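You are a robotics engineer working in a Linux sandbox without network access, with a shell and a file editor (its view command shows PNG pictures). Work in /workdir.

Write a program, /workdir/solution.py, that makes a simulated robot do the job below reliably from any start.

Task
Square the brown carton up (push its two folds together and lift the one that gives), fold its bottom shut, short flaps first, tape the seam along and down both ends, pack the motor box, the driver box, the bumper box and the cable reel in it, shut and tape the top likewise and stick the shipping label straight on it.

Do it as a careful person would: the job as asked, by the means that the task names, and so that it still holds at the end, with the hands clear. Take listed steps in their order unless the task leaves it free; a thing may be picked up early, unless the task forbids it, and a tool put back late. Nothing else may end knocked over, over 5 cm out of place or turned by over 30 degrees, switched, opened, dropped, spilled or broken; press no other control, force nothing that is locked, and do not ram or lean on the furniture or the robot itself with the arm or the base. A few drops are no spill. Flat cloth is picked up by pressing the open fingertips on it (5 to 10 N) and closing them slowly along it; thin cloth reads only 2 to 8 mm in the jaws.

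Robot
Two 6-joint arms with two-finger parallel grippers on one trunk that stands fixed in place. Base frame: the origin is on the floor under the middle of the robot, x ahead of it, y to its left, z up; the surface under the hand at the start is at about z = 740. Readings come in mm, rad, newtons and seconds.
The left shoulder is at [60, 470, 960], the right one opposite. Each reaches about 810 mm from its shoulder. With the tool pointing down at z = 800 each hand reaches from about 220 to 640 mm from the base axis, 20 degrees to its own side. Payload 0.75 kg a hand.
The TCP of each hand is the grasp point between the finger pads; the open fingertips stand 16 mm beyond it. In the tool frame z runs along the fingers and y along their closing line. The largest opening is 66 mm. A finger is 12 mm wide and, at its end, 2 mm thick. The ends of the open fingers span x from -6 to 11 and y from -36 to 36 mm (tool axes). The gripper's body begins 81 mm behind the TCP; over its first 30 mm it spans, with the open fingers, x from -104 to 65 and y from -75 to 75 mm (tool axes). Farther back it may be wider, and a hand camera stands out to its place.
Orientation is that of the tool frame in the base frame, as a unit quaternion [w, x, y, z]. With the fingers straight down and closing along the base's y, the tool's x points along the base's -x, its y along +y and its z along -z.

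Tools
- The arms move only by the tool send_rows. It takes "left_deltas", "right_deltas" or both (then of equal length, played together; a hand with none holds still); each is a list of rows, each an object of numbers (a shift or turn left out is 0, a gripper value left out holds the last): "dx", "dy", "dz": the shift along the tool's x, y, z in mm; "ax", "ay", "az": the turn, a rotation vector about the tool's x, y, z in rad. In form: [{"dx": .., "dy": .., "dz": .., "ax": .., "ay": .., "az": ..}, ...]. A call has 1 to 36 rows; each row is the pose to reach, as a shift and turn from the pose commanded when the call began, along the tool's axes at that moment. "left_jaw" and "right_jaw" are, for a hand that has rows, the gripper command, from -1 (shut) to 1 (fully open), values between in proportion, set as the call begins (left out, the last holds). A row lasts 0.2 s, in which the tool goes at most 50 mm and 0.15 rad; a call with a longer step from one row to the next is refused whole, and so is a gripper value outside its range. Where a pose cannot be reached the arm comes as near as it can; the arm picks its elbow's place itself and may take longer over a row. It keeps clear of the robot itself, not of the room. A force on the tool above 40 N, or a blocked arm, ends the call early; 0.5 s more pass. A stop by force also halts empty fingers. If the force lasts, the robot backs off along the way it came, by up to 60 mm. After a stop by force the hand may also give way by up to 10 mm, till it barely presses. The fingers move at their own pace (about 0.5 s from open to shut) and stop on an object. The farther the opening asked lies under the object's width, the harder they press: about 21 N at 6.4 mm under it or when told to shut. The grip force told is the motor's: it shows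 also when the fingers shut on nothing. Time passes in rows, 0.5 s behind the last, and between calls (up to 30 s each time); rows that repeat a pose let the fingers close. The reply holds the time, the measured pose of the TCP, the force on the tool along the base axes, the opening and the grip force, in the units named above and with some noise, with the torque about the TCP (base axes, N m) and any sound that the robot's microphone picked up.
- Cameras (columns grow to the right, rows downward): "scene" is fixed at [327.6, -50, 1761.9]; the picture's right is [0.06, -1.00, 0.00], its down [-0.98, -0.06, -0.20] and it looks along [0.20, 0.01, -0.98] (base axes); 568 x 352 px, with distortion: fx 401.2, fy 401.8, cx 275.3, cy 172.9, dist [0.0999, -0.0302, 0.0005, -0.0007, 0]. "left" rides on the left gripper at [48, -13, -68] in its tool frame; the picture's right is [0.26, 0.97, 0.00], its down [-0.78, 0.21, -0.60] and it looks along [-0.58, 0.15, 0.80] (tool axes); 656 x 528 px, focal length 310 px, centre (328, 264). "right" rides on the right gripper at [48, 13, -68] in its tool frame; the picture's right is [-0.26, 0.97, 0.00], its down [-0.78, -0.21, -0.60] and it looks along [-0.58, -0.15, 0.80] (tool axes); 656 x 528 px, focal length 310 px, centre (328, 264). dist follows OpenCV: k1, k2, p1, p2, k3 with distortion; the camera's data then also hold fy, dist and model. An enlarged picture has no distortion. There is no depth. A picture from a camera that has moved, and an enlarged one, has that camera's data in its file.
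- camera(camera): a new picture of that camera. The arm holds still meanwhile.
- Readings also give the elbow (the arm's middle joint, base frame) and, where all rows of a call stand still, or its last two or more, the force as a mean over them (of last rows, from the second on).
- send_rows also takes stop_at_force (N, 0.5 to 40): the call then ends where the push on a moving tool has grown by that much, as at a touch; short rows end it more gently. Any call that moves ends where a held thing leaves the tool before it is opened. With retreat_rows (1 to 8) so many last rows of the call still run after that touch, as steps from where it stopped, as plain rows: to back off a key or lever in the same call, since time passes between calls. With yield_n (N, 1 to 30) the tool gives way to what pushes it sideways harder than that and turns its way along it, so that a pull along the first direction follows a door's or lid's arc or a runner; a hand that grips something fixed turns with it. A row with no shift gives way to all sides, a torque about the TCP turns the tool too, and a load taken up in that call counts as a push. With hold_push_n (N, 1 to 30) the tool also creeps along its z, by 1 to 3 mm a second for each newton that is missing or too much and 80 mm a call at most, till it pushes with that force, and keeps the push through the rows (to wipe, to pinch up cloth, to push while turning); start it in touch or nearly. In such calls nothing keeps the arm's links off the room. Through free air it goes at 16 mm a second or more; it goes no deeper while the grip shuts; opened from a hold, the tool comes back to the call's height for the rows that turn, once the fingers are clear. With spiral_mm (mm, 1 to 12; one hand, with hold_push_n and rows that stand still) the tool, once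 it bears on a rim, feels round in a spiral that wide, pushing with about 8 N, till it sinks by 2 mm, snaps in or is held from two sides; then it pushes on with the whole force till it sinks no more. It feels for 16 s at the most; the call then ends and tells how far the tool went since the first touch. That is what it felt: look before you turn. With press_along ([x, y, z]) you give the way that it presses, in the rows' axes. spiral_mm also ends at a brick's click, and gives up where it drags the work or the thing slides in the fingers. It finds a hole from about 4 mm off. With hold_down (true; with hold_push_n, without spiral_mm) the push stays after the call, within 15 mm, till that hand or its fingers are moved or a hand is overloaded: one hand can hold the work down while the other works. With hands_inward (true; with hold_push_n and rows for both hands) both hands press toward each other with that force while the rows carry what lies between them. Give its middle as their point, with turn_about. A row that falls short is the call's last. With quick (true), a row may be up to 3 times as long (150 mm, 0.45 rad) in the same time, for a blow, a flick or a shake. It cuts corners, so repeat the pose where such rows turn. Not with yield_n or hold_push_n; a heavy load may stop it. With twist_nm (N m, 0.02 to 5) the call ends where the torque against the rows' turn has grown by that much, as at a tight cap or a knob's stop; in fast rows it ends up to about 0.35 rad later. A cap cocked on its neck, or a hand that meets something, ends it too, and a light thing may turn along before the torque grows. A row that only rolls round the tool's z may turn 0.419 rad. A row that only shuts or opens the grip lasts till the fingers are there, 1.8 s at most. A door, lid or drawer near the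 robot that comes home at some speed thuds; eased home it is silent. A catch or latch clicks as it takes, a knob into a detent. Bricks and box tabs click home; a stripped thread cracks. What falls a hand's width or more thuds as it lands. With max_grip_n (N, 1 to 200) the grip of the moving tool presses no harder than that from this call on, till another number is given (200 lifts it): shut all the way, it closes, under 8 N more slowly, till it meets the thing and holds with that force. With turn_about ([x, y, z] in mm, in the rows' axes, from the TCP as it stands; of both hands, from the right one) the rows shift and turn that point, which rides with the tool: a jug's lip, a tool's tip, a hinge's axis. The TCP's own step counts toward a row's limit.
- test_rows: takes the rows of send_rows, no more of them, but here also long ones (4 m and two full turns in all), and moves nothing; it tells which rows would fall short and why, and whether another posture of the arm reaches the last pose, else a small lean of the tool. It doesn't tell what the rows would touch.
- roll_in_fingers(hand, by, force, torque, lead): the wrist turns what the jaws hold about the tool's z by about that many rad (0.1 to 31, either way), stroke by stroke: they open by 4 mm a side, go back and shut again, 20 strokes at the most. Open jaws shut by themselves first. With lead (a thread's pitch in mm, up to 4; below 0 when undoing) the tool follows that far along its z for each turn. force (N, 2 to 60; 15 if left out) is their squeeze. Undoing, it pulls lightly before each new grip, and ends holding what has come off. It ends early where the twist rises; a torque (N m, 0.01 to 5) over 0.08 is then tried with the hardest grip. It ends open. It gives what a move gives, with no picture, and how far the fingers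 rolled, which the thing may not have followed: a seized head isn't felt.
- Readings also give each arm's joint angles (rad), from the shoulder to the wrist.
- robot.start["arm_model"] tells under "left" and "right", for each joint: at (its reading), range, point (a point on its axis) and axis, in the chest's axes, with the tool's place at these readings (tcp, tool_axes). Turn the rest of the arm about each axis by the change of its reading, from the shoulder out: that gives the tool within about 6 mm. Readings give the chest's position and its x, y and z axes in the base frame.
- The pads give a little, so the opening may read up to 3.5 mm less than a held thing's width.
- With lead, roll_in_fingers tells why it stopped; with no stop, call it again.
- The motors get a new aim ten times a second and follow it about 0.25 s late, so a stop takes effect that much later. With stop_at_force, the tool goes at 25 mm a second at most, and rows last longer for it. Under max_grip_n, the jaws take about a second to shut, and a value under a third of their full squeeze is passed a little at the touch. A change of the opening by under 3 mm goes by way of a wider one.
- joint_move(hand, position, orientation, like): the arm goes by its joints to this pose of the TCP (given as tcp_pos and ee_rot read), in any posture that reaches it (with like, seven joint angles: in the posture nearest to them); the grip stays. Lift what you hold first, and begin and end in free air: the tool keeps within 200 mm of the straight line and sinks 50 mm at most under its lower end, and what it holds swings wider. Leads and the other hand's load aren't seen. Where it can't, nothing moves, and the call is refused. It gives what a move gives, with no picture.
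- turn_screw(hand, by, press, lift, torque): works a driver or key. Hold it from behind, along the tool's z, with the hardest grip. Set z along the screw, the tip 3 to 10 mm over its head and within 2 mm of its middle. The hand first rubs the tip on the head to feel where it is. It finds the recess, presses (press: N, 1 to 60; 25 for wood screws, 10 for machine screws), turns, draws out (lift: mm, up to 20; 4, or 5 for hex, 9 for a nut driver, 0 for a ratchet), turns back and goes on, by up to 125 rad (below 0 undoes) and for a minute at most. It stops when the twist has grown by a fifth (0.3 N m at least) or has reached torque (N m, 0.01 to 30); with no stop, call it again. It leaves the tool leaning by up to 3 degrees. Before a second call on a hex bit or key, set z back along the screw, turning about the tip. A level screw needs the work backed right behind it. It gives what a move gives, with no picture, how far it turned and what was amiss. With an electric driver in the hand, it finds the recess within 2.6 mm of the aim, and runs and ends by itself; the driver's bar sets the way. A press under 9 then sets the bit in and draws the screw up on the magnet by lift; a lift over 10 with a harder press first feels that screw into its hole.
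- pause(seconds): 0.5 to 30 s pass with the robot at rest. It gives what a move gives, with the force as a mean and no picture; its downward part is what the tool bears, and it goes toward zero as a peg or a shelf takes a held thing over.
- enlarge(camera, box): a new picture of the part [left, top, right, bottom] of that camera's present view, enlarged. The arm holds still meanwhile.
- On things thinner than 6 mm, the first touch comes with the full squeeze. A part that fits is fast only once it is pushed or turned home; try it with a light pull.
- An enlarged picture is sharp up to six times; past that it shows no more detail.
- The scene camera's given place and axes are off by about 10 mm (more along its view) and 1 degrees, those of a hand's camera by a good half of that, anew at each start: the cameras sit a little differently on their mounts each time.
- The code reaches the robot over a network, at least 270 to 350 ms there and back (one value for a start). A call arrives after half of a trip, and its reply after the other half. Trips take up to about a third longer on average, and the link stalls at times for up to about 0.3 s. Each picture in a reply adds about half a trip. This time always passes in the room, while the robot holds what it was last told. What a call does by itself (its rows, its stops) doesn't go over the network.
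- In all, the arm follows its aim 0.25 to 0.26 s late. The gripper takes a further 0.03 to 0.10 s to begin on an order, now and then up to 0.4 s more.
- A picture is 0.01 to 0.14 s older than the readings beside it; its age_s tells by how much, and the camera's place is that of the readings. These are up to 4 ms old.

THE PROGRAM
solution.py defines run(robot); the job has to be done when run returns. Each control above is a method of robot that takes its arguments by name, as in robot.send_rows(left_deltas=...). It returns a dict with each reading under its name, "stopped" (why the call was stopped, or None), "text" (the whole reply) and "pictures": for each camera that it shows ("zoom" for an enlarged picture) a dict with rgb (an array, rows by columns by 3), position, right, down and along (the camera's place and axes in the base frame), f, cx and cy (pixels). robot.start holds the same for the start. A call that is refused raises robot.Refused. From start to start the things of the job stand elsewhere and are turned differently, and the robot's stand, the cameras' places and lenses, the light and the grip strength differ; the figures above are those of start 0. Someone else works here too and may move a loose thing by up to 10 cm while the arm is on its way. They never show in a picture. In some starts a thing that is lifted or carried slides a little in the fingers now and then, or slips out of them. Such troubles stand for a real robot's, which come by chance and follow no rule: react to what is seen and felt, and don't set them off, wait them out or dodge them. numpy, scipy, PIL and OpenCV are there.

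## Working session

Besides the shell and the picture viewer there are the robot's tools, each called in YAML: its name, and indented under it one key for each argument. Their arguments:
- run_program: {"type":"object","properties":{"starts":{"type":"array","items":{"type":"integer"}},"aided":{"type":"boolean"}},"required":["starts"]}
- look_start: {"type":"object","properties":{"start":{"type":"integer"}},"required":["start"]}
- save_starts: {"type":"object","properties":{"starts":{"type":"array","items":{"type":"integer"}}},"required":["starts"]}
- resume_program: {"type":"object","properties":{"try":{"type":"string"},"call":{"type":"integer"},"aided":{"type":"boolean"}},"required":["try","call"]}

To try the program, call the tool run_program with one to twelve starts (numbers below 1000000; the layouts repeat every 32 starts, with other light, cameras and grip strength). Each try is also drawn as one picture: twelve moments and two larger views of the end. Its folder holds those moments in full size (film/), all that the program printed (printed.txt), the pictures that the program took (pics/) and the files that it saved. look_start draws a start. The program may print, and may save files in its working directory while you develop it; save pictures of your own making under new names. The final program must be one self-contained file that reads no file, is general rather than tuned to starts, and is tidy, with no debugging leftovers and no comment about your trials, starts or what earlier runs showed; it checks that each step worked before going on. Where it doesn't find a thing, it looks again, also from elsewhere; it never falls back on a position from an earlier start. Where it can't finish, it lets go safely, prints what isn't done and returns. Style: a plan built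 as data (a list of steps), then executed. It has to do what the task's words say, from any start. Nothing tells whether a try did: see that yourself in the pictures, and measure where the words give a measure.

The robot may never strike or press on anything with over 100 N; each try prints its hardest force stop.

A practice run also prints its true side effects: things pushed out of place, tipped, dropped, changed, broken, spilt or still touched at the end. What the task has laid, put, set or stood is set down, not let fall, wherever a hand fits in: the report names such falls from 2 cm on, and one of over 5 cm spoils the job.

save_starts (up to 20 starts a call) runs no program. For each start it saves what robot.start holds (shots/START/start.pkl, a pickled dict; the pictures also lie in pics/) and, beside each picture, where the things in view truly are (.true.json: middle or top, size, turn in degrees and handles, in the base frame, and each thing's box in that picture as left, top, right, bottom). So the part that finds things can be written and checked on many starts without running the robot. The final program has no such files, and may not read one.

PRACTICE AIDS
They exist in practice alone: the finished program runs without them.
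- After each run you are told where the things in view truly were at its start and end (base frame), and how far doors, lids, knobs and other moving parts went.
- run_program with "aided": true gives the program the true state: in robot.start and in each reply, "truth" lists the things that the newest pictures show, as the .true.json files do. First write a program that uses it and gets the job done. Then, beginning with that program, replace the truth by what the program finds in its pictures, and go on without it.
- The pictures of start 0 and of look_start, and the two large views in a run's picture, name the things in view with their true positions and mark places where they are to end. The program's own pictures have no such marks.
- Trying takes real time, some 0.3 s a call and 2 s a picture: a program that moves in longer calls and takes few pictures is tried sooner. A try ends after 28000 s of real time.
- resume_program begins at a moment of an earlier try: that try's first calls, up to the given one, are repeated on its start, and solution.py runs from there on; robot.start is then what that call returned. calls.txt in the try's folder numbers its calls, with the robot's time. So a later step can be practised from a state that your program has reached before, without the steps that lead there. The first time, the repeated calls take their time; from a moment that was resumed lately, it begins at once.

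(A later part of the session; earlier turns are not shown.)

View /workdir/v/a.png

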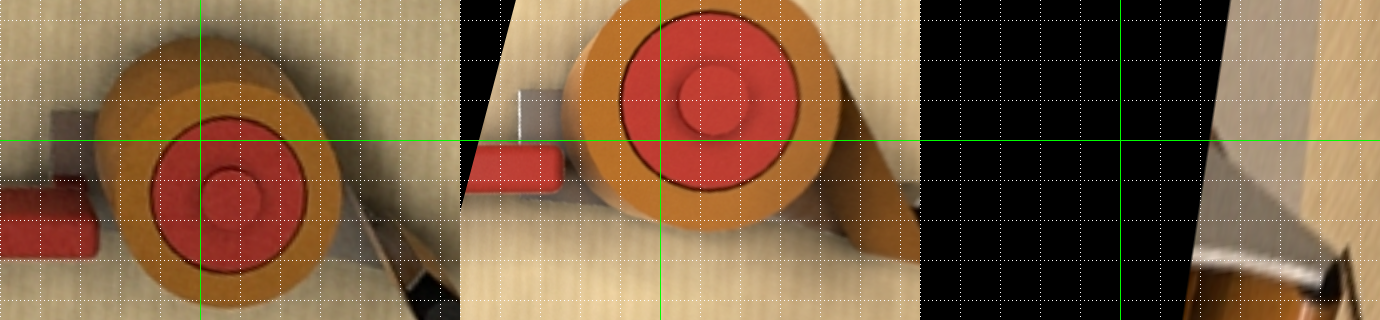

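```bash
cd /workdir && wc -l src/*.py && cat src/a_core.py src/b_shapes.py src/c_arm.py
```

```text
  116 src/a_core.py
  134 src/b_shapes.py
  158 src/c_arm.py
  252 src/d_sight.py
  139 src/e_rig.py
  182 src/f_bench.py
  219 src/g_poses.py
  604 src/h_steps.py
   69 src/i_plan.py
 1873 total
import itertools
import re
from collections import Counter, namedtuple
from copy import copy
from functools import lru_cache

import cv2
import numpy as np
from scipy.spatial.transform import Rotation

# ---------------------------------------------------------------- geometry (mm; angles in degrees unless named q)

X, Y, Z = np.eye(3)
inv, norm = np.linalg.inv, np.linalg.norm


def vec(*values):
    return np.array(values, float)


def unit(v):
    return np.asarray(v, float) / norm(v)


def sin(degrees):
    return np.sin(np.radians(degrees))


def cos(degrees):
    return np.cos(np.radians(degrees))


def heading(v):
    return np.degrees(np.arctan2(v[1], v[0]))


def wrap(degrees, period=360):
    return (degrees + period / 2) % period - period / 2


def rot(axis, degrees):
    return Rotation.from_rotvec(unit(axis) * np.radians(degrees)).as_matrix()


def frame(z, x=None, y=None):
    """Rotation with this z axis, and with its x or y axis as near as can be to the one given."""
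    z = unit(z)
    x = np.cross(y, z) if x is None else x - z * np.dot(x, z)
    return np.column_stack([unit(x), np.cross(z, unit(x)), z])


def pose(position=(0, 0, 0), rotation=np.eye(3)):
    matrix = np.eye(4)
    matrix[:3, :3], matrix[:3, 3] = rotation, position
    return matrix


def flat_pose(x, y, z, yaw):
    return pose((x, y, z), rot(Z, yaw))


def small_pose(six):
    return pose(six[:3], Rotation.from_rotvec(six[3:]).as_matrix())


def apply(matrix, points):
    return np.asarray(points, float) @ matrix[:3, :3].T + matrix[:3, 3]


def raised(matrix, height):
    return pose(height * Z) @ matrix


def backed(matrix, distance):
    return matrix @ pose(-distance * Z)


def between(a, b, t):
    turn = Rotation.from_matrix(a[:3, :3].T @ b[:3, :3]).as_rotvec()
    return pose((1 - t) * a[:3, 3] + t * b[:3, 3], a[:3, :3] @ Rotation.from_rotvec(t * turn).as_matrix())


def gap(a, b):
    """Distance and angle between two poses."""
    cosine = (np.trace(a[:3, :3].T @ b[:3, :3]) - 1) / 2
    return norm(a[:3, 3] - b[:3, 3]), np.degrees(np.arccos(np.clip(cosine, -1, 1)))


def near(a, b, distance, angle):
    return np.all(np.less(gap(a, b), (distance, angle)))


def rx(q):
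    c, s = np.cos(q), np.sin(q)
    return np.array([[1, 0, 0], [0, c, -s], [0, s, c]])


def ry(q):
    c, s = np.cos(q), np.sin(q)
    return np.array([[c, 0, s], [0, 1, 0], [-s, 0, c]])


def rz(q):
    c, s = np.cos(q), np.sin(q)
    return np.array([[c, -s, 0], [s, c, 0], [0, 0, 1]])


class Trouble(Exception):
    """A step did not go as it should."""


def expect(condition, complaint):
    if not condition:
        raise Trouble(complaint)


# ---------------------------------------------------------------- the shapes of things

Solid = namedtuple('Solid', 'place half sides')  # a prism: a block with 4 sides, a drum with more
TABLE = 740.0


def block(x, y, z, place=np.eye(4)):
    low, high = np.array([x, y, z], float).T
    return Solid(place @ pose((low + high) / 2), np.abs(high - low) / 2, 4)


def drum(x, y, radius, z):
    return block((x - radius, x + radius), (y - radius, y + radius), z)._replace(sides=32)


def moved(place, solids):
    return [solid._replace(place=place @ solid.place) for solid in solids]


@lru_cache
def unit_prism(sides):
    """Corners, face normals and edges (two corners and two faces each, the upright ones last)."""
    k = np.arange(sides)
    after, angles = (k + 1) % sides, 360 * k / sides
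    ring = np.column_stack([cos(angles - 180 / sides), sin(angles - 180 / sides), 0 * k]) / cos(180 / sides)
    normals = np.vstack([np.column_stack([cos(angles), sin(angles), 0 * k]), -Z, Z])
    edges = np.hstack([[k, after, k, 0 * k + sides], [k + sides, after + sides, k, 0 * k + sides + 1],
                       [after, after + sides, k, after]])
    return np.vstack([ring - Z, ring + Z]), normals, edges


def corners(solid):
    return apply(solid.place, unit_prism(solid.sides)[0] * solid.half)


def cloud(solids, spacing=25):
    """Points that fill these solids."""
    points = []
    for solid in solids:
        lattice = np.stack(np.meshgrid(*(np.linspace(-1, 1, 2 + int(2 * half / spacing)) for half in solid.half)), -1)
        lattice = lattice.reshape(-1, 3)
        if solid.sides > 4:
            lattice[:, :2] /= np.maximum(1, norm(lattice[:, :2], axis=1, keepdims=True))
        points.append(apply(solid.place, lattice * solid.half))
    return np.vstack(points)


def within(solid, points):
    return (points - solid.place[:3, 3]) @ solid.place[:3, :3]


def clearance(points, solids):
    """The least distance from these points to these solids; below 0 where one is inside."""
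    least = np.inf
    for solid in solids:
        local = within(solid, points)
        out = np.abs(local) - solid.half
        if solid.sides > 4:
            out = np.column_stack([np.hypot(local[:, 0], local[:, 1]) - solid.half[0], out[:, 2]])
        least = min(least, np.min(norm(np.maximum(out, 0), axis=1) + np.minimum(out.max(1), 0)))
    return least


def carton_shape(walls, *flaps):
    """x runs to the short wall that lies uppermost in the flat carton, y to the long one that does, z to the top.

    walls is 0 when flat and 90 when square; the flaps (bottom, then top; each at +x, +y, -x, -y) are shut at 90.
    """
    across, outward = vec(-cos(walls), sin(walls), 0), vec(sin(walls), cos(walls), 0)
    solids = []
    for side, (middle, out) in enumerate([(110 * X, outward), (75 * across, Y), (-110 * X, -outward), (-75 * across, -Y)]):
        wall = pose(middle + 2 * out, np.column_stack([out, vec(-out[1], out[0], 0), Z]))
        length, height = (110, 48) if side % 2 else (75, 44)
        solids.append(block((-2, 2), (-length, length), (-height, height), wall))
        for end, angle in zip((-1, 1), flaps[side::4]):
            hinge = wall @ pose(end * height * Z, ry(-end * np.radians(angle)))
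            solids.append(block((-2, 2), (3 - length, length - 3), (0, end * 76), hinge))
    return solids


def lying(walls):
    """The carton's place when it lies on a long wall: from the table under that wall's middle, with its top along x."""
    return pose((0, -75 * cos(walls), 4 + 75 * sin(walls)), np.column_stack([Y, Z, X]))


ROLLER = vec(104, -60.5, 2)


def gun_shape():
    """From the middle of the roll, x runs toward the nose and z along the roll's axis."""
    return [drum(0, 0, 53.7, (-22, 26)), drum(0, 0, 36.7, (0, 26.4)), block((-188.5, -59.5), (-36.5, -16), (-13, 14)),
            drum(*ROLLER[:2], 12, (-24, 28))]


def box_shape(length, width, height):
    return [block((-length / 2, length / 2), (-width / 2, width / 2), (-height / 2, height / 2))]


def reel_shape(length, width, height):
    top = height / 2
    return [drum(0, 0, width / 2, (top - 1.5, top)), drum(0, 0, width / 2, (-top, 1.5 - top)),
            drum(0, 0, length / 2 - 5, (1.5 - top, top - 1.5))]


def label_shape():
    """x runs along the label, away from the end that stands over the feeder's edge."""
    return box_shape(114, 76, 0.2)


def feeder_shape():
    """With the label on it, and in the label's frame."""
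    return label_shape() + [block((-24, 84), (-59, 59), (-75.5, -1.5))]


def leaflet_shape(length):
    """From the middle of its foot, it leans back along x."""
    return [block((0, length), (-205, 205), (-2, 0), pose(6 * Z, rot(Y, -60)))]


class Thing:
    """Something on the table: its colours, its shape, and its place and form as last seen."""

    def __init__(self, name, colours, shape, form=(), height=0, yaws=range(-90, 90, 10)):
        self.name, self.colours, self.shape, self.form = name, colours.split(), shape, vec(*form)
        self.place, self.yaws = pose((500, 0, TABLE + height)), yaws

    @property
    def middle(self):
        return self.place[:3, 3]

    def solids(self):
        return moved(self.place, self.shape(*self.form))


# ---------------------------------------------------------------- the arms

HANDS = ('left', 'right')
UPPER_ARM, FOREARM, HAND_LENGTH = 305.9, 300.0, 199.8
ELBOW_CRANK = np.arctan2(60, 300)
WRIST_TO_TOOL = np.array([[0, 0, 1.0], [0, 1, 0], [-1, 0, 0]])
Q_MIN = vec(-3.054, -1.815, 0.035, -3.054, -1.833, -3.054)
Q_MAX = vec(3.054, 1.222, 3.107, 3.054, 2.199, 3.054)
STIFFNESS = vec(80, 250, 210, 80, 45, 11) * 1000  # N mm per rad
TIP = 16.0  # how far the fingertips stand beyond the TCP
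OPEN = 66.0


def lean(azimuth, tilt):
    """A direction that is tilted from straight down toward an azimuth."""
    return vec(cos(azimuth) * sin(tilt), sin(azimuth) * sin(tilt), -cos(tilt))


def attitude(azimuth=0, tilt=0, spin=0):
    """The fingers straight down, spun about the vertical, then tilted toward an azimuth."""
    return rot(vec(sin(azimuth), -cos(azimuth), 0), tilt) @ rot(Z, spin) @ frame(-Z, y=Y)


def tip(point, rotation, spot=(0, 0, TIP)):
    """The tool pose that has a spot of the fingers, by default their very end, at this point."""
    return pose(point, rotation) @ pose(-vec(*spot))


@lru_cache
def fingers(width):
    """Points on the edges of either finger, in the tool frame."""
    return [np.array([(3.5 + x * breadth, side * (width / 2 + y * depth), z)
                      for z, breadth, depth in ((TIP, 6, 2), (-7, 14, 12), (-30, 22, 22), (-52, 30, 32), (-70, 30, 32))
                      for x in (-1, 1) for y in (0, 1)]) for side in (1, -1)]


class Arm:
    """Kinematics of one arm, with the errors of its joints' zeros, its sag and its friction."""

    def __init__(self, name, scene_camera):
        self.name = name
        self.side = 1 if name == 'left' else -1
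        self.shoulder = vec(60, 470 * self.side, 960)
        swing, radius = (120, 280) if self.side * scene_camera[1] > 480 else (30, 220)  # out of the scene camera's sight
        self.rest = pose(self.shoulder + radius * lean(self.side * swing, 90) + 120 * Z, attitude(spin=self.side * (swing - 30)))
        self.q_error, self.base_error = np.zeros(6), np.zeros(3)
        sight = frame(vec(-0.58, 0.15 * self.side, 0.80), x=vec(0.26 * self.side, 0.97, 0))
        self.mount = self.told_mount = pose((48, -13 * self.side, -68), sight)
        self.body = [block((-20, 20), (-76, 76), (-96, -70)), block((-45, 26), (-32, 32), (-220, -96)),
                     block((36, 65), vec(-14, 14) - 13 * self.side, (-94, -68)), block((-112, -45), (-22, 22), (-140, -97))]
        self.body_points = cloud(self.body)
        self.hold(None)
        self.goal = self.q_goal = self.sent = None  # pose wanted, readings wanted, pose last commanded
        self.rub = np.zeros(6)  # the way that each joint last moved
        self.push = np.zeros(3)
        self.contact = np.zeros(3)  # where in the tool frame a push acts
        self.adrift = False  # the pose last commanded is known only roughly

    def hold(self, thing, grip=np.eye(4), weight=0):
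        """Note what the hand holds, the tool's pose in that thing's frame, and how many newtons of it the hand bears."""
        self.thing, self.grip, self.weight = thing, grip, weight

    def chain(self, q):
        """Tool pose, joint axes and points on them, as the robot reckons them from its readings."""
        s = -self.side
        waist = rz(s * q[0])
        elbow = self.shoulder + waist @ ry(q[1] + ELBOW_CRANK)[:, 2] * UPPER_ARM
        fore = waist @ ry(q[1] + q[2] - np.pi / 2)
        wrist = elbow + fore[:, 0] * FOREARM
        rolled = fore @ rx(s * q[3])
        hand = rolled @ ry(q[4]) @ rx(s * q[5])
        axes = np.array([s * Z, waist[:, 1], waist[:, 1], s * fore[:, 0], rolled[:, 1], s * hand[:, 0]])
        points = np.array([self.shoulder, self.shoulder, elbow, wrist, wrist, wrist])
        return pose(wrist + hand[:, 0] * HAND_LENGTH, hand @ WRIST_TO_TOOL), axes, points

    def true_pose(self, q):
        return pose(self.base_error) @ self.chain(q + self.q_error)[0]

    def swept(self, targets, width):
        """Points all over the hand, and what it holds, at these poses."""
        held = [cloud(moved(inv(self.grip), self.thing.shape(*self.thing.form)))] if self.thing else []
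        points = np.vstack([self.body_points, *fingers(width), *((f[4:] + f[:-4]) / 2 for f in fingers(width)), *held])
        return np.vstack([apply(target, points) for target in targets])

    def solids(self, q):
        """The hand without its fingers, the forearm and the upper arm."""
        tool, _, points = self.chain(q + self.q_error)
        links = [block((-32, 32), (-32, 32), (-20, norm(b - a) + 20), pose(a, frame(b - a, x=Z + X / 100)))
                 for a, b in (points[2:4], points[1:3])]
        return moved(pose(self.base_error), moved(tool, self.body) + links)

    def wrist(self, target):
        return target[:3, 3] - target[:3, 2] * HAND_LENGTH - self.base_error - self.shoulder

    def postures(self, target):
        """Joint readings at which the tool truly has this pose, as far as the arm reaches: wrist bent down, then up."""
        s, wrist = -self.side, self.wrist(target)
        reach = np.clip(norm(wrist), 100, UPPER_ARM + FOREARM - 2)
        waist = np.arctan2(wrist[1], wrist[0])
        q1 = (np.arctan2(np.hypot(*wrist[:2]), wrist[2]) - ELBOW_CRANK
              - np.arccos((UPPER_ARM ** 2 + reach ** 2 - FOREARM ** 2) / (2 * UPPER_ARM * reach)))
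        q2 = ELBOW_CRANK + np.arccos((reach ** 2 - UPPER_ARM ** 2 - FOREARM ** 2) / (2 * UPPER_ARM * FOREARM))
        rest = (rz(waist) @ ry(q1 + q2 - np.pi / 2)).T @ target[:3, :3] @ WRIST_TO_TOOL.T
        bend = np.arccos(np.clip(rest[0, 0], -1, 1))
        return [vec(s * waist, q1, q2, s * np.arctan2(k * rest[1, 0], -k * rest[2, 0]), k * bend,
                    s * np.arctan2(k * rest[0, 1], k * rest[0, 2])) - self.q_error for k in (1, -1)]

    def solve(self, target, near=None):
        options = self.postures(target)
        if near is None:
            return options[int(abs(options[0][3]) > 2.85)]
        return min(options, key=lambda q: np.abs(q - near).sum())

    def margin(self, target):
        """Roughly how many mm a pose is from full stretch, from a joint's end and from a straight wrist."""
        slack = UPPER_ARM + FOREARM - 12 - norm(self.wrist(target))
        q = self.postures(target)[0]
        ends = np.minimum(q - Q_MIN, Q_MAX - q) - vec(0.05, 0.03, 0.03, 0.1, 0.1, 0.05)
        return min(slack, 150 * ends.min(), 100 * (abs(q[4]) - 0.15))

    def aloft(self, target, level):
        """The pose with its wrist raised to a level, and drawn in as far as it has to be."""
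        wrist = self.wrist(target)
        rise = max(0, level - self.shoulder[2] - wrist[2])
        span = np.sqrt(max(norm(wrist), 580) ** 2 - (wrist[2] + rise) ** 2)
        return pose((*wrist[:2] * min(0, span / norm(wrist[:2]) - 1), rise)) @ target

    def sweep(self, first, last):
        """Poses, one row apart, that lead from one posture to another with all joints turning evenly."""
        count = 1 + int(np.abs(last - first).max() / 0.2)
        while True:
            poses = [self.true_pose(q) for q in np.linspace(first, last, count + 1)]
            excess = max(np.max(np.divide(gap(a, b), (40, 7))) for a, b in zip(poses, poses[1:]))
            if excess <= 1:
                return poses
            count = int(count * excess) + 1

    def looking(self, eye, target, spin=0):
        """The pose that has the hand's camera at eye, with the target in the part of its picture that is free."""
        free = self.mount[:3, 2] - 0.35 * self.mount[:3, 1]
        rotation = frame(np.subtract(target, eye), x=-vec(cos(spin), sin(spin), 0)) @ frame(free, x=X).T
        return tip(eye, rotation, self.mount[:3, 3])

    def command(self, q, push):
        """The pose to command so that the joints come to q and the tool exerts this force."""
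        self.rub = np.clip(self.rub + (q - self.q_goal) / 0.004, -1, 1)
        self.q_goal = q
        tool, axes, points = self.chain(q)
        upper, fore, along, across = (axes @ np.cross(v, -Z) for v in (
            unit(points[2] - points[1]), unit(points[3] - points[2]), tool[:3, 2], tool[:3, 0]))
        sag = (vec(0, 17, 0, 0, 0, 0) * upper + vec(0, 12.3, 9.9, 0, 0, 0) * fore
               + vec(0, 3, 3.6, 10.5, 6.8, 0) * along + vec(0, -1.3, 1.5, -1.6, -2.5, 0) * across) / 1000
        sag -= self.weight * np.cross(axes, (tool @ inv(self.grip))[:3, 3] - points)[:, 2] / STIFFNESS
        effort = np.cross(axes, apply(tool, self.contact) - points) @ push / STIFFNESS - sag
        friction = vec(4.6, 3.6, 6.3, 5, 3.8, 7.4) / 1000 + vec(0, 0.48, 0.45, 0, 0, 0) * np.abs(effort)
        return self.chain(q + effort + friction * self.rub)[0]
```

```bash
cd /workdir && cat src/g_poses.py src/i_plan.py
```

```text
# ---------------------------------------------------------------- where the hands go on the carton

def flat_frame(carton):
    """On the table under the long wall that the carton lies on; its folds are at y = 110 and y = -260."""
    return carton.place @ inv(lying(carton.form[0]))


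def top_frame(place):
    """Between the upper hinges of the long walls of a carton in this place; x runs away from the left arm."""
    return flat_pose(*place[:2, 3], place[2, 3] + 48, wrap(heading(place[:, 0]) + 60, 180) - 60)


def standing(spot, end):
    """The place of a carton that stands on a spot with its top (1) or its bottom (-1) up."""
    return spot @ pose((0, 0, 50 if end > 0 else 124), np.diag([1, end, end]))


def pressing(arm, point):
    """Shut fingers on a point, leaning as far as the arm's reach asks. Only the very ends of the fingers have grip."""
    way = (point - arm.shoulder)[:2]
    return tip(point, attitude(heading(way), np.interp(norm(way), (480, 680), (0, 41)), heading(way)))


def dragging(arms, flat, height):
    return dict(left=pressing(arms['left'], apply(flat, (-60, 70, 11 + height))),
                right=pressing(arms['right'], apply(flat, (0, -190, 12 + height))))


def pinning(x, z):
    """Shut fingers over the lower long flap, which stands out from under the upper layer by 4 mm."""
    return tip((x, 55, z), attitude(0, 45, -90), (4, -1, TIP))


def lifting(y, z):
    """The lower one of the open fingers, as a ramp for the free fold."""
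    return tip((-25, y, z), attitude(90, 25), (0, -OPEN / 2, TIP))


def swinging(walls):
    """The lifting finger with the walls at this angle: under the fold at first, later behind the wall."""
    if walls < 65:
        return lifting(-107 - 150 * cos(walls), max(3, 150 * sin(walls) - 6))
    below = np.interp(walls, (85, 115), (14, 29))
    radius = 150 - (below - 4 - 4 * cos(walls)) / sin(walls)
    return lifting(-110 - radius * cos(walls) - 4 * sin(walls), 8 + 150 * sin(walls) - below)


def pinching(place):
    """On the bottom flap that is uppermost in the lying carton. At first it is bent up a little, for the wrist's sake."""
    bend = np.interp(-place[2, 2], (0, 0.2), (10, 0))
    return place @ pose((0, 77, -102), rot(X, bend)) @ tip(8 * Z, frame((sin(22), 0, cos(22)), y=-Y))


def tipping(start, spot):
    """The carton's places from where it lies or stands, rolling up over its edge, to standing bottom up on a spot."""
    first, yaw = np.degrees(np.arcsin(np.clip(-start[2, 2], -1, 1))), heading(start[:, 0])
    for t in np.linspace(0, 1, 26):
        angle, up = np.interp(t, (0, 0.6), (first, 90)), np.interp(t, (0.2, 0.35, 0.92, 1), (0, 20, 20, 0))
        x, y = between(start, spot, np.interp(t, (0.3 * sin(first), 0.6), (0, 1)))[:2, 3]
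        turn = wrap(heading(spot[:, 0]) - yaw) * np.interp(t, (0.3, 0.92), (0, 1))
        yield pose((x, y, TABLE + 79 * cos(angle) + 124 * sin(angle) + up), rot(Z, yaw + turn) @ rot(X, 90 + angle))


def pivoting(axle, out, roll):
    """A corner of either hand's shut fingers on the end walls, where the axle's x passes through them."""
    return dict(left=axle @ tip(-(114 + out) * X, rot(X, 33) @ attitude(0, 52) @ rot(Z, -16), (-2, 0, TIP)),
                right=axle @ tip((114 + out) * X, rot(X, 40) @ attitude(180, 54) @ rot(Z, -roll), (9, 0, TIP)))


def roofing(end, angle, up=0):
    """The inner one of the open fingers slanting over the edge of a short flap, so that it folds it by pressing down."""
    slant = np.interp(angle, (45, 90), (30, 0))
    face = max(angle, 24 + slant)
    inward, height = 76 * sin(angle) - 22 * sin(face) - 3 * cos(face), 76 * cos(angle) - 22 * cos(face) + 3 * sin(face)
    rotation = rot(X, 16) @ rot(Y, -end * slant) @ attitude(spin=90)
    return tip((end * (112 - inward), 18, height - 4 + up), rotation, (0, end * OPEN / 2, TIP))


def creasing(end, width, z):
    """The fingers astride an end wall and its folded flap."""
    return tip((end * (114 - width / 2), 18, z - 4), rot(X, 16) @ attitude(spin=90))


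def folding(top, angle, out=0, up=0):
    """Either hand's shut fingers behind its long flap."""
    y, z = 77 + out - 60 * sin(angle) + 7 * cos(angle), up + 60 * cos(angle) + 4 * sin(angle)
    return dict(left=top @ tip((-40, y, z), attitude(-10, 38)), right=top @ tip((-40, -y, z), attitude(125, 50, 125)))


SEAM_HOLD = tip((-75, 0, 4), attitude(0, 38))
FLAP_HOLD = tip((-30, 56, 2), attitude(-60, 47, -60))


def gun_grip(droop):
    """The tool's pose in the gun's frame. Once it is lifted, the gun droops in the fingers."""
    return pose((-76 + droop / 16, -26, -2 - max(droop, 0) / 9), attitude(0, 25 + droop, 180))


def taping(x, z, pitch, y=0):
    """The gun's place with its roller at this point; with a pitch of 0 it points straight down."""
    return pose((x, y, z), rot(Y, pitch) @ np.column_stack([-Z, X, -Y])) @ pose(-ROLLER)


LABEL_GRIP = tip((-42, 0, 0), frame(lean(0, 59), y=Z), (3.5, 0, TIP))


def label_spot(carton):
    return top_frame(carton.place) @ pose((0, -28, 2.5))


def laying(spot, angle):
    """The hand with the label, which slopes down from it at about this angle."""
    return spot @ pose((99 - 97 * cos(angle), 0, 97 * sin(angle))) @ LABEL_GRIP


def dabbing(spot, stations):
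    """Both open fingertips come down across the label at each of these stations along it."""
    return [spot @ tip((x, 0, z), attitude(180, 35), (-2.5, 0, TIP)) for x in stations for z in (12, 3, -6, -6, 12)]


def good_grip(good, tilt, depth):
    """The tool's pose in the frame of one of the goods, with the fingertips that far below its top."""
    return tip(good.form[2] / 2 * Z, attitude(0, tilt), (3.5, 0, TIP - depth / cos(tilt)))


def slot(y, z, up=0):
    """A place in the carton between its short flaps, or on the way down to it; x runs toward the nearer long wall."""
    inward, slant = np.interp(up, (90, 140), (0, 20)), np.interp(z + up, (60, 200), (2, 14))
    return pose((0, y - inward * np.sign(y), z + up - 94), rot(Y, -slant) @ rot(Z, 90 * np.sign(y)))


# ---------------------------------------------------------------- where the carton goes on the table

# (hand, pose, width) to reach; points to be free; points to be on the table; further distances to be kept
Needs = namedtuple('Needs', 'poses points feet distances', defaults=[()])
FLAT_POINTS = cloud([block((-124, 124), (-260, 110), (0, 12))])


def listed(*pairs):
    return [(hand, target, 0) for pair in pairs for hand, target in pair.items()]


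def needs_to_drag(bench, halfway):
    ends = flat_frame(bench.carton), bench.spots['square']
    ways = [between(halfway, end, t) for end in ends for t in (0.4, 0.8)] + [halfway]
    return Needs(listed(*(dragging(bench.arms, way, 0) for way in (*ends, halfway))),
                 np.vstack([apply(way, FLAT_POINTS) for way in ways]), apply(halfway, [(-60, 70, 0), (0, -190, 0)]))


def needs_to_square(bench, spot):
    poses = [('left', spot @ pinning(x, z), 0) for x, z in ((-114, 4), (-138, 0))]
    poses += [('right', spot @ target, OPEN) for target in (lifting(-275, 0), swinging(137))]
    poses += [('right', backed(pinching(spot @ lying(90)), back), 33) for back in (0, 50)] + listed(dragging(bench.arms, spot, 0))
    leaning = block((-120, 120), (0, 150), (-4, 0), pose((0, 110, 4), rot(X, 43)))
    return Needs(poses, apply(spot, np.vstack([FLAT_POINTS, cloud([leaning])])),
                 apply(spot, [(-138, 55, 0), (-25, -275, 0), (-60, -110, 0)]))


def needs_to_turn(spot, *axles):
    poses = listed(*(pivoting(spot @ pose((0, y, z)), 15, roll) for y, z, roll in ((0, 84, 55), *axles)))
    solids = [block((-120, 120), (-140, 90), (0, 170), spot)]
    return Needs(poses, cloud(solids), corners(block((-90, 90), (-50, 50), (0, 0), spot)))


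def needs_to_shut(bench, spot):
    needs = needs_to_turn(spot, (-24, 87, 72))
    for top in (top_frame(standing(spot, end)) for end in (-1, 1)):
        guns = [top @ taping(*place) for place in ((136, -45, 24), (-134, -48, -62), (-175, -40, -25))]
        needs.poses.extend([('left', top @ hold, 44) for hold in (SEAM_HOLD, FLAP_HOLD)]
                           + [('right', top @ roofing(end, 0, 20), OPEN) for end in (-1, 1)]
                           + [('right', top @ creasing(end, 60, -33), 60) for end in (-1, 1)]
                           + [('right', gun @ gun_grip(27), 22) for gun in guns]
                           + listed(folding(top, 0, 20), folding(top, 90)))
    needs.poses.append(('right', backed(pinching(standing(spot, -1)), 40), 33))
    at_feeder = bench.arms['left'].swept([bench.feeder.place @ pose(-32 * X) @ LABEL_GRIP], 23)
    return needs._replace(points=np.vstack([needs.points, *(cloud(moved(gun, gun_shape())) for gun in guns)]),
                          distances=[clearance(at_feeder, [block((-114, 114), (-79, 79), (0, 100), spot)])])


def needs_to_pack(bench, spot):
    needs, top = needs_to_turn(spot, (-67, 150, 15), (24, 86, 15)), top_frame(standing(spot, 1))
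    needs.poses.extend(('left', top @ slot(y, 30, up) @ pose(20 * Z, attitude(0, 25)), 56)
                       for y in (-35, 40) for up in (30, 175))
    return needs


WORK = dict(square=(needs_to_square, (450, -140, -20)), shut=(needs_to_shut, (420, -140, -42)),
            pack=(needs_to_pack, (390, -20, -60)))  # what each kind of work needs, and where the arms do it best


def hand_points(bench, needs):
    return np.vstack([bench.arms[hand].swept([target], width) for hand, target, width in needs.poses])


def margins(bench, needs):
    """The room, in mm, that is left for each of these needs among the things that stay where they are."""
    hands = hand_points(bench, needs)
    points = np.vstack([needs.points, hands])
    return vec(*(clearance(points, thing.solids()) - 8 for thing in (bench.feeder, bench.leaflet, bench.gun)),
               clearance(hands, [PLATFORM]), bench.footing(needs.feet) - 5, *needs.distances,
               *(bench.arms[hand].margin(target) + 8 for hand, target, _ in needs.poses))


def best_spot(bench, needs, start):
    """Shift and turn a spot on the table for as long as that gives the work more room."""
    @lru_cache(None)
    def strain(x, y, turn):
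        room = margins(bench, needs(bench, flat_pose(start[0] + x, start[1] + y, TABLE, start[2] + turn / 3)))
        return np.exp(-room / 8).sum() + norm((x, y, turn)) / 300

    shift = np.zeros(3)
    for step in (24, 12, 6):
        last = None
        while not np.array_equal(shift, last):
            last = shift
            shift = min(last + step * np.array(list(itertools.product((0, -1, 1), repeat=3))), key=lambda s: strain(*s))
    return flat_pose(start[0] + shift[0], start[1] + shift[1], TABLE, start[2] + shift[2] / 3)


# ---------------------------------------------------------------- the plan

BOTTOM, TOP = NEAR, FAR = -1, 1
PLAN = [('find everything', survey),
        ('clear the way', clear_the_way),
        ('draw the flat carton into reach', drag_flat),
        ('square the carton up', square_up),
        ('stand it bottom up', stand_up),
        ('fold one short bottom flap', fold_short_flap, BOTTOM, FAR),
        ('fold the other short bottom flap', fold_short_flap, BOTTOM, NEAR),
        ('fold the long bottom flaps', fold_long_flaps, BOTTOM),
        ('tape the bottom', tape, BOTTOM),
        ('turn the carton over', shift, 'pack', TOP),
        ('pack the motor box', pack, 'motor box', 40, 0),
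        ('pack the bumper box', pack, 'bumper box', -33, 0),
        ('pack the driver box', pack, 'driver box', -31, 32),
        ('pack the cable reel', pack, 'cable reel', 40, 38),
        ('fold one short top flap', fold_short_flap, TOP, FAR),
        ('fold the other short top flap', fold_short_flap, TOP, NEAR),
        ('fold the long top flaps', fold_long_flaps, TOP),
        ('tape the top', tape, TOP),
        ('take the label', take_label),
        ('stick the label on', stick_label),
        ('take the hands away and look the carton over', look_over)]
ATTEMPTS = 5


def withdraw(bench):
    """Take both hands off the work, and put what they hold back where it came from."""
    rig = bench.rig
    for hand, arm in bench.arms.items():
        arm.contact = np.zeros(3)
        if rig.lost(hand):
            home = bench.homes[arm.thing.name]
            arm.thing.place = pose((*arm.goal[:2, 3], home[2, 3]), home[:3, :3])
            arm.hold(None)
        if arm.thing is None:
            rig.jaws(**{hand: rig.width(hand) + 25}, max_grip_n=200)
    rig.move(**{hand: raised(backed(arm.goal, 20), 25) for hand, arm in bench.arms.items()}, speed=60)
    for hand, arm in bench.arms.items():
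        if arm.thing is bench.gun:
            put_gun_back(bench)
        elif arm.thing in bench.goods.values():
            set_down(bench, hand, bench.homes[arm.thing.name])
        bench.park(hand)


def attempt(bench, name, step, *arguments):
    try:
        step(bench, *arguments)
        return True
    except (Trouble, bench.rig.robot.Refused) as trouble:
        print(f'Could not {name}: {trouble}')
        return False


def run(robot):
    bench = Bench(Rig(robot))
    for number, step in enumerate(PLAN):
        for _ in range(ATTEMPTS):
            if attempt(bench, *step):
                break
            attempt(bench, 'withdraw', withdraw) or attempt(bench, 'withdraw', withdraw)
        else:
            print('Not done: ' + '; '.join(name for name, *_ in PLAN[number:]))
            return
    print('Done.')
```

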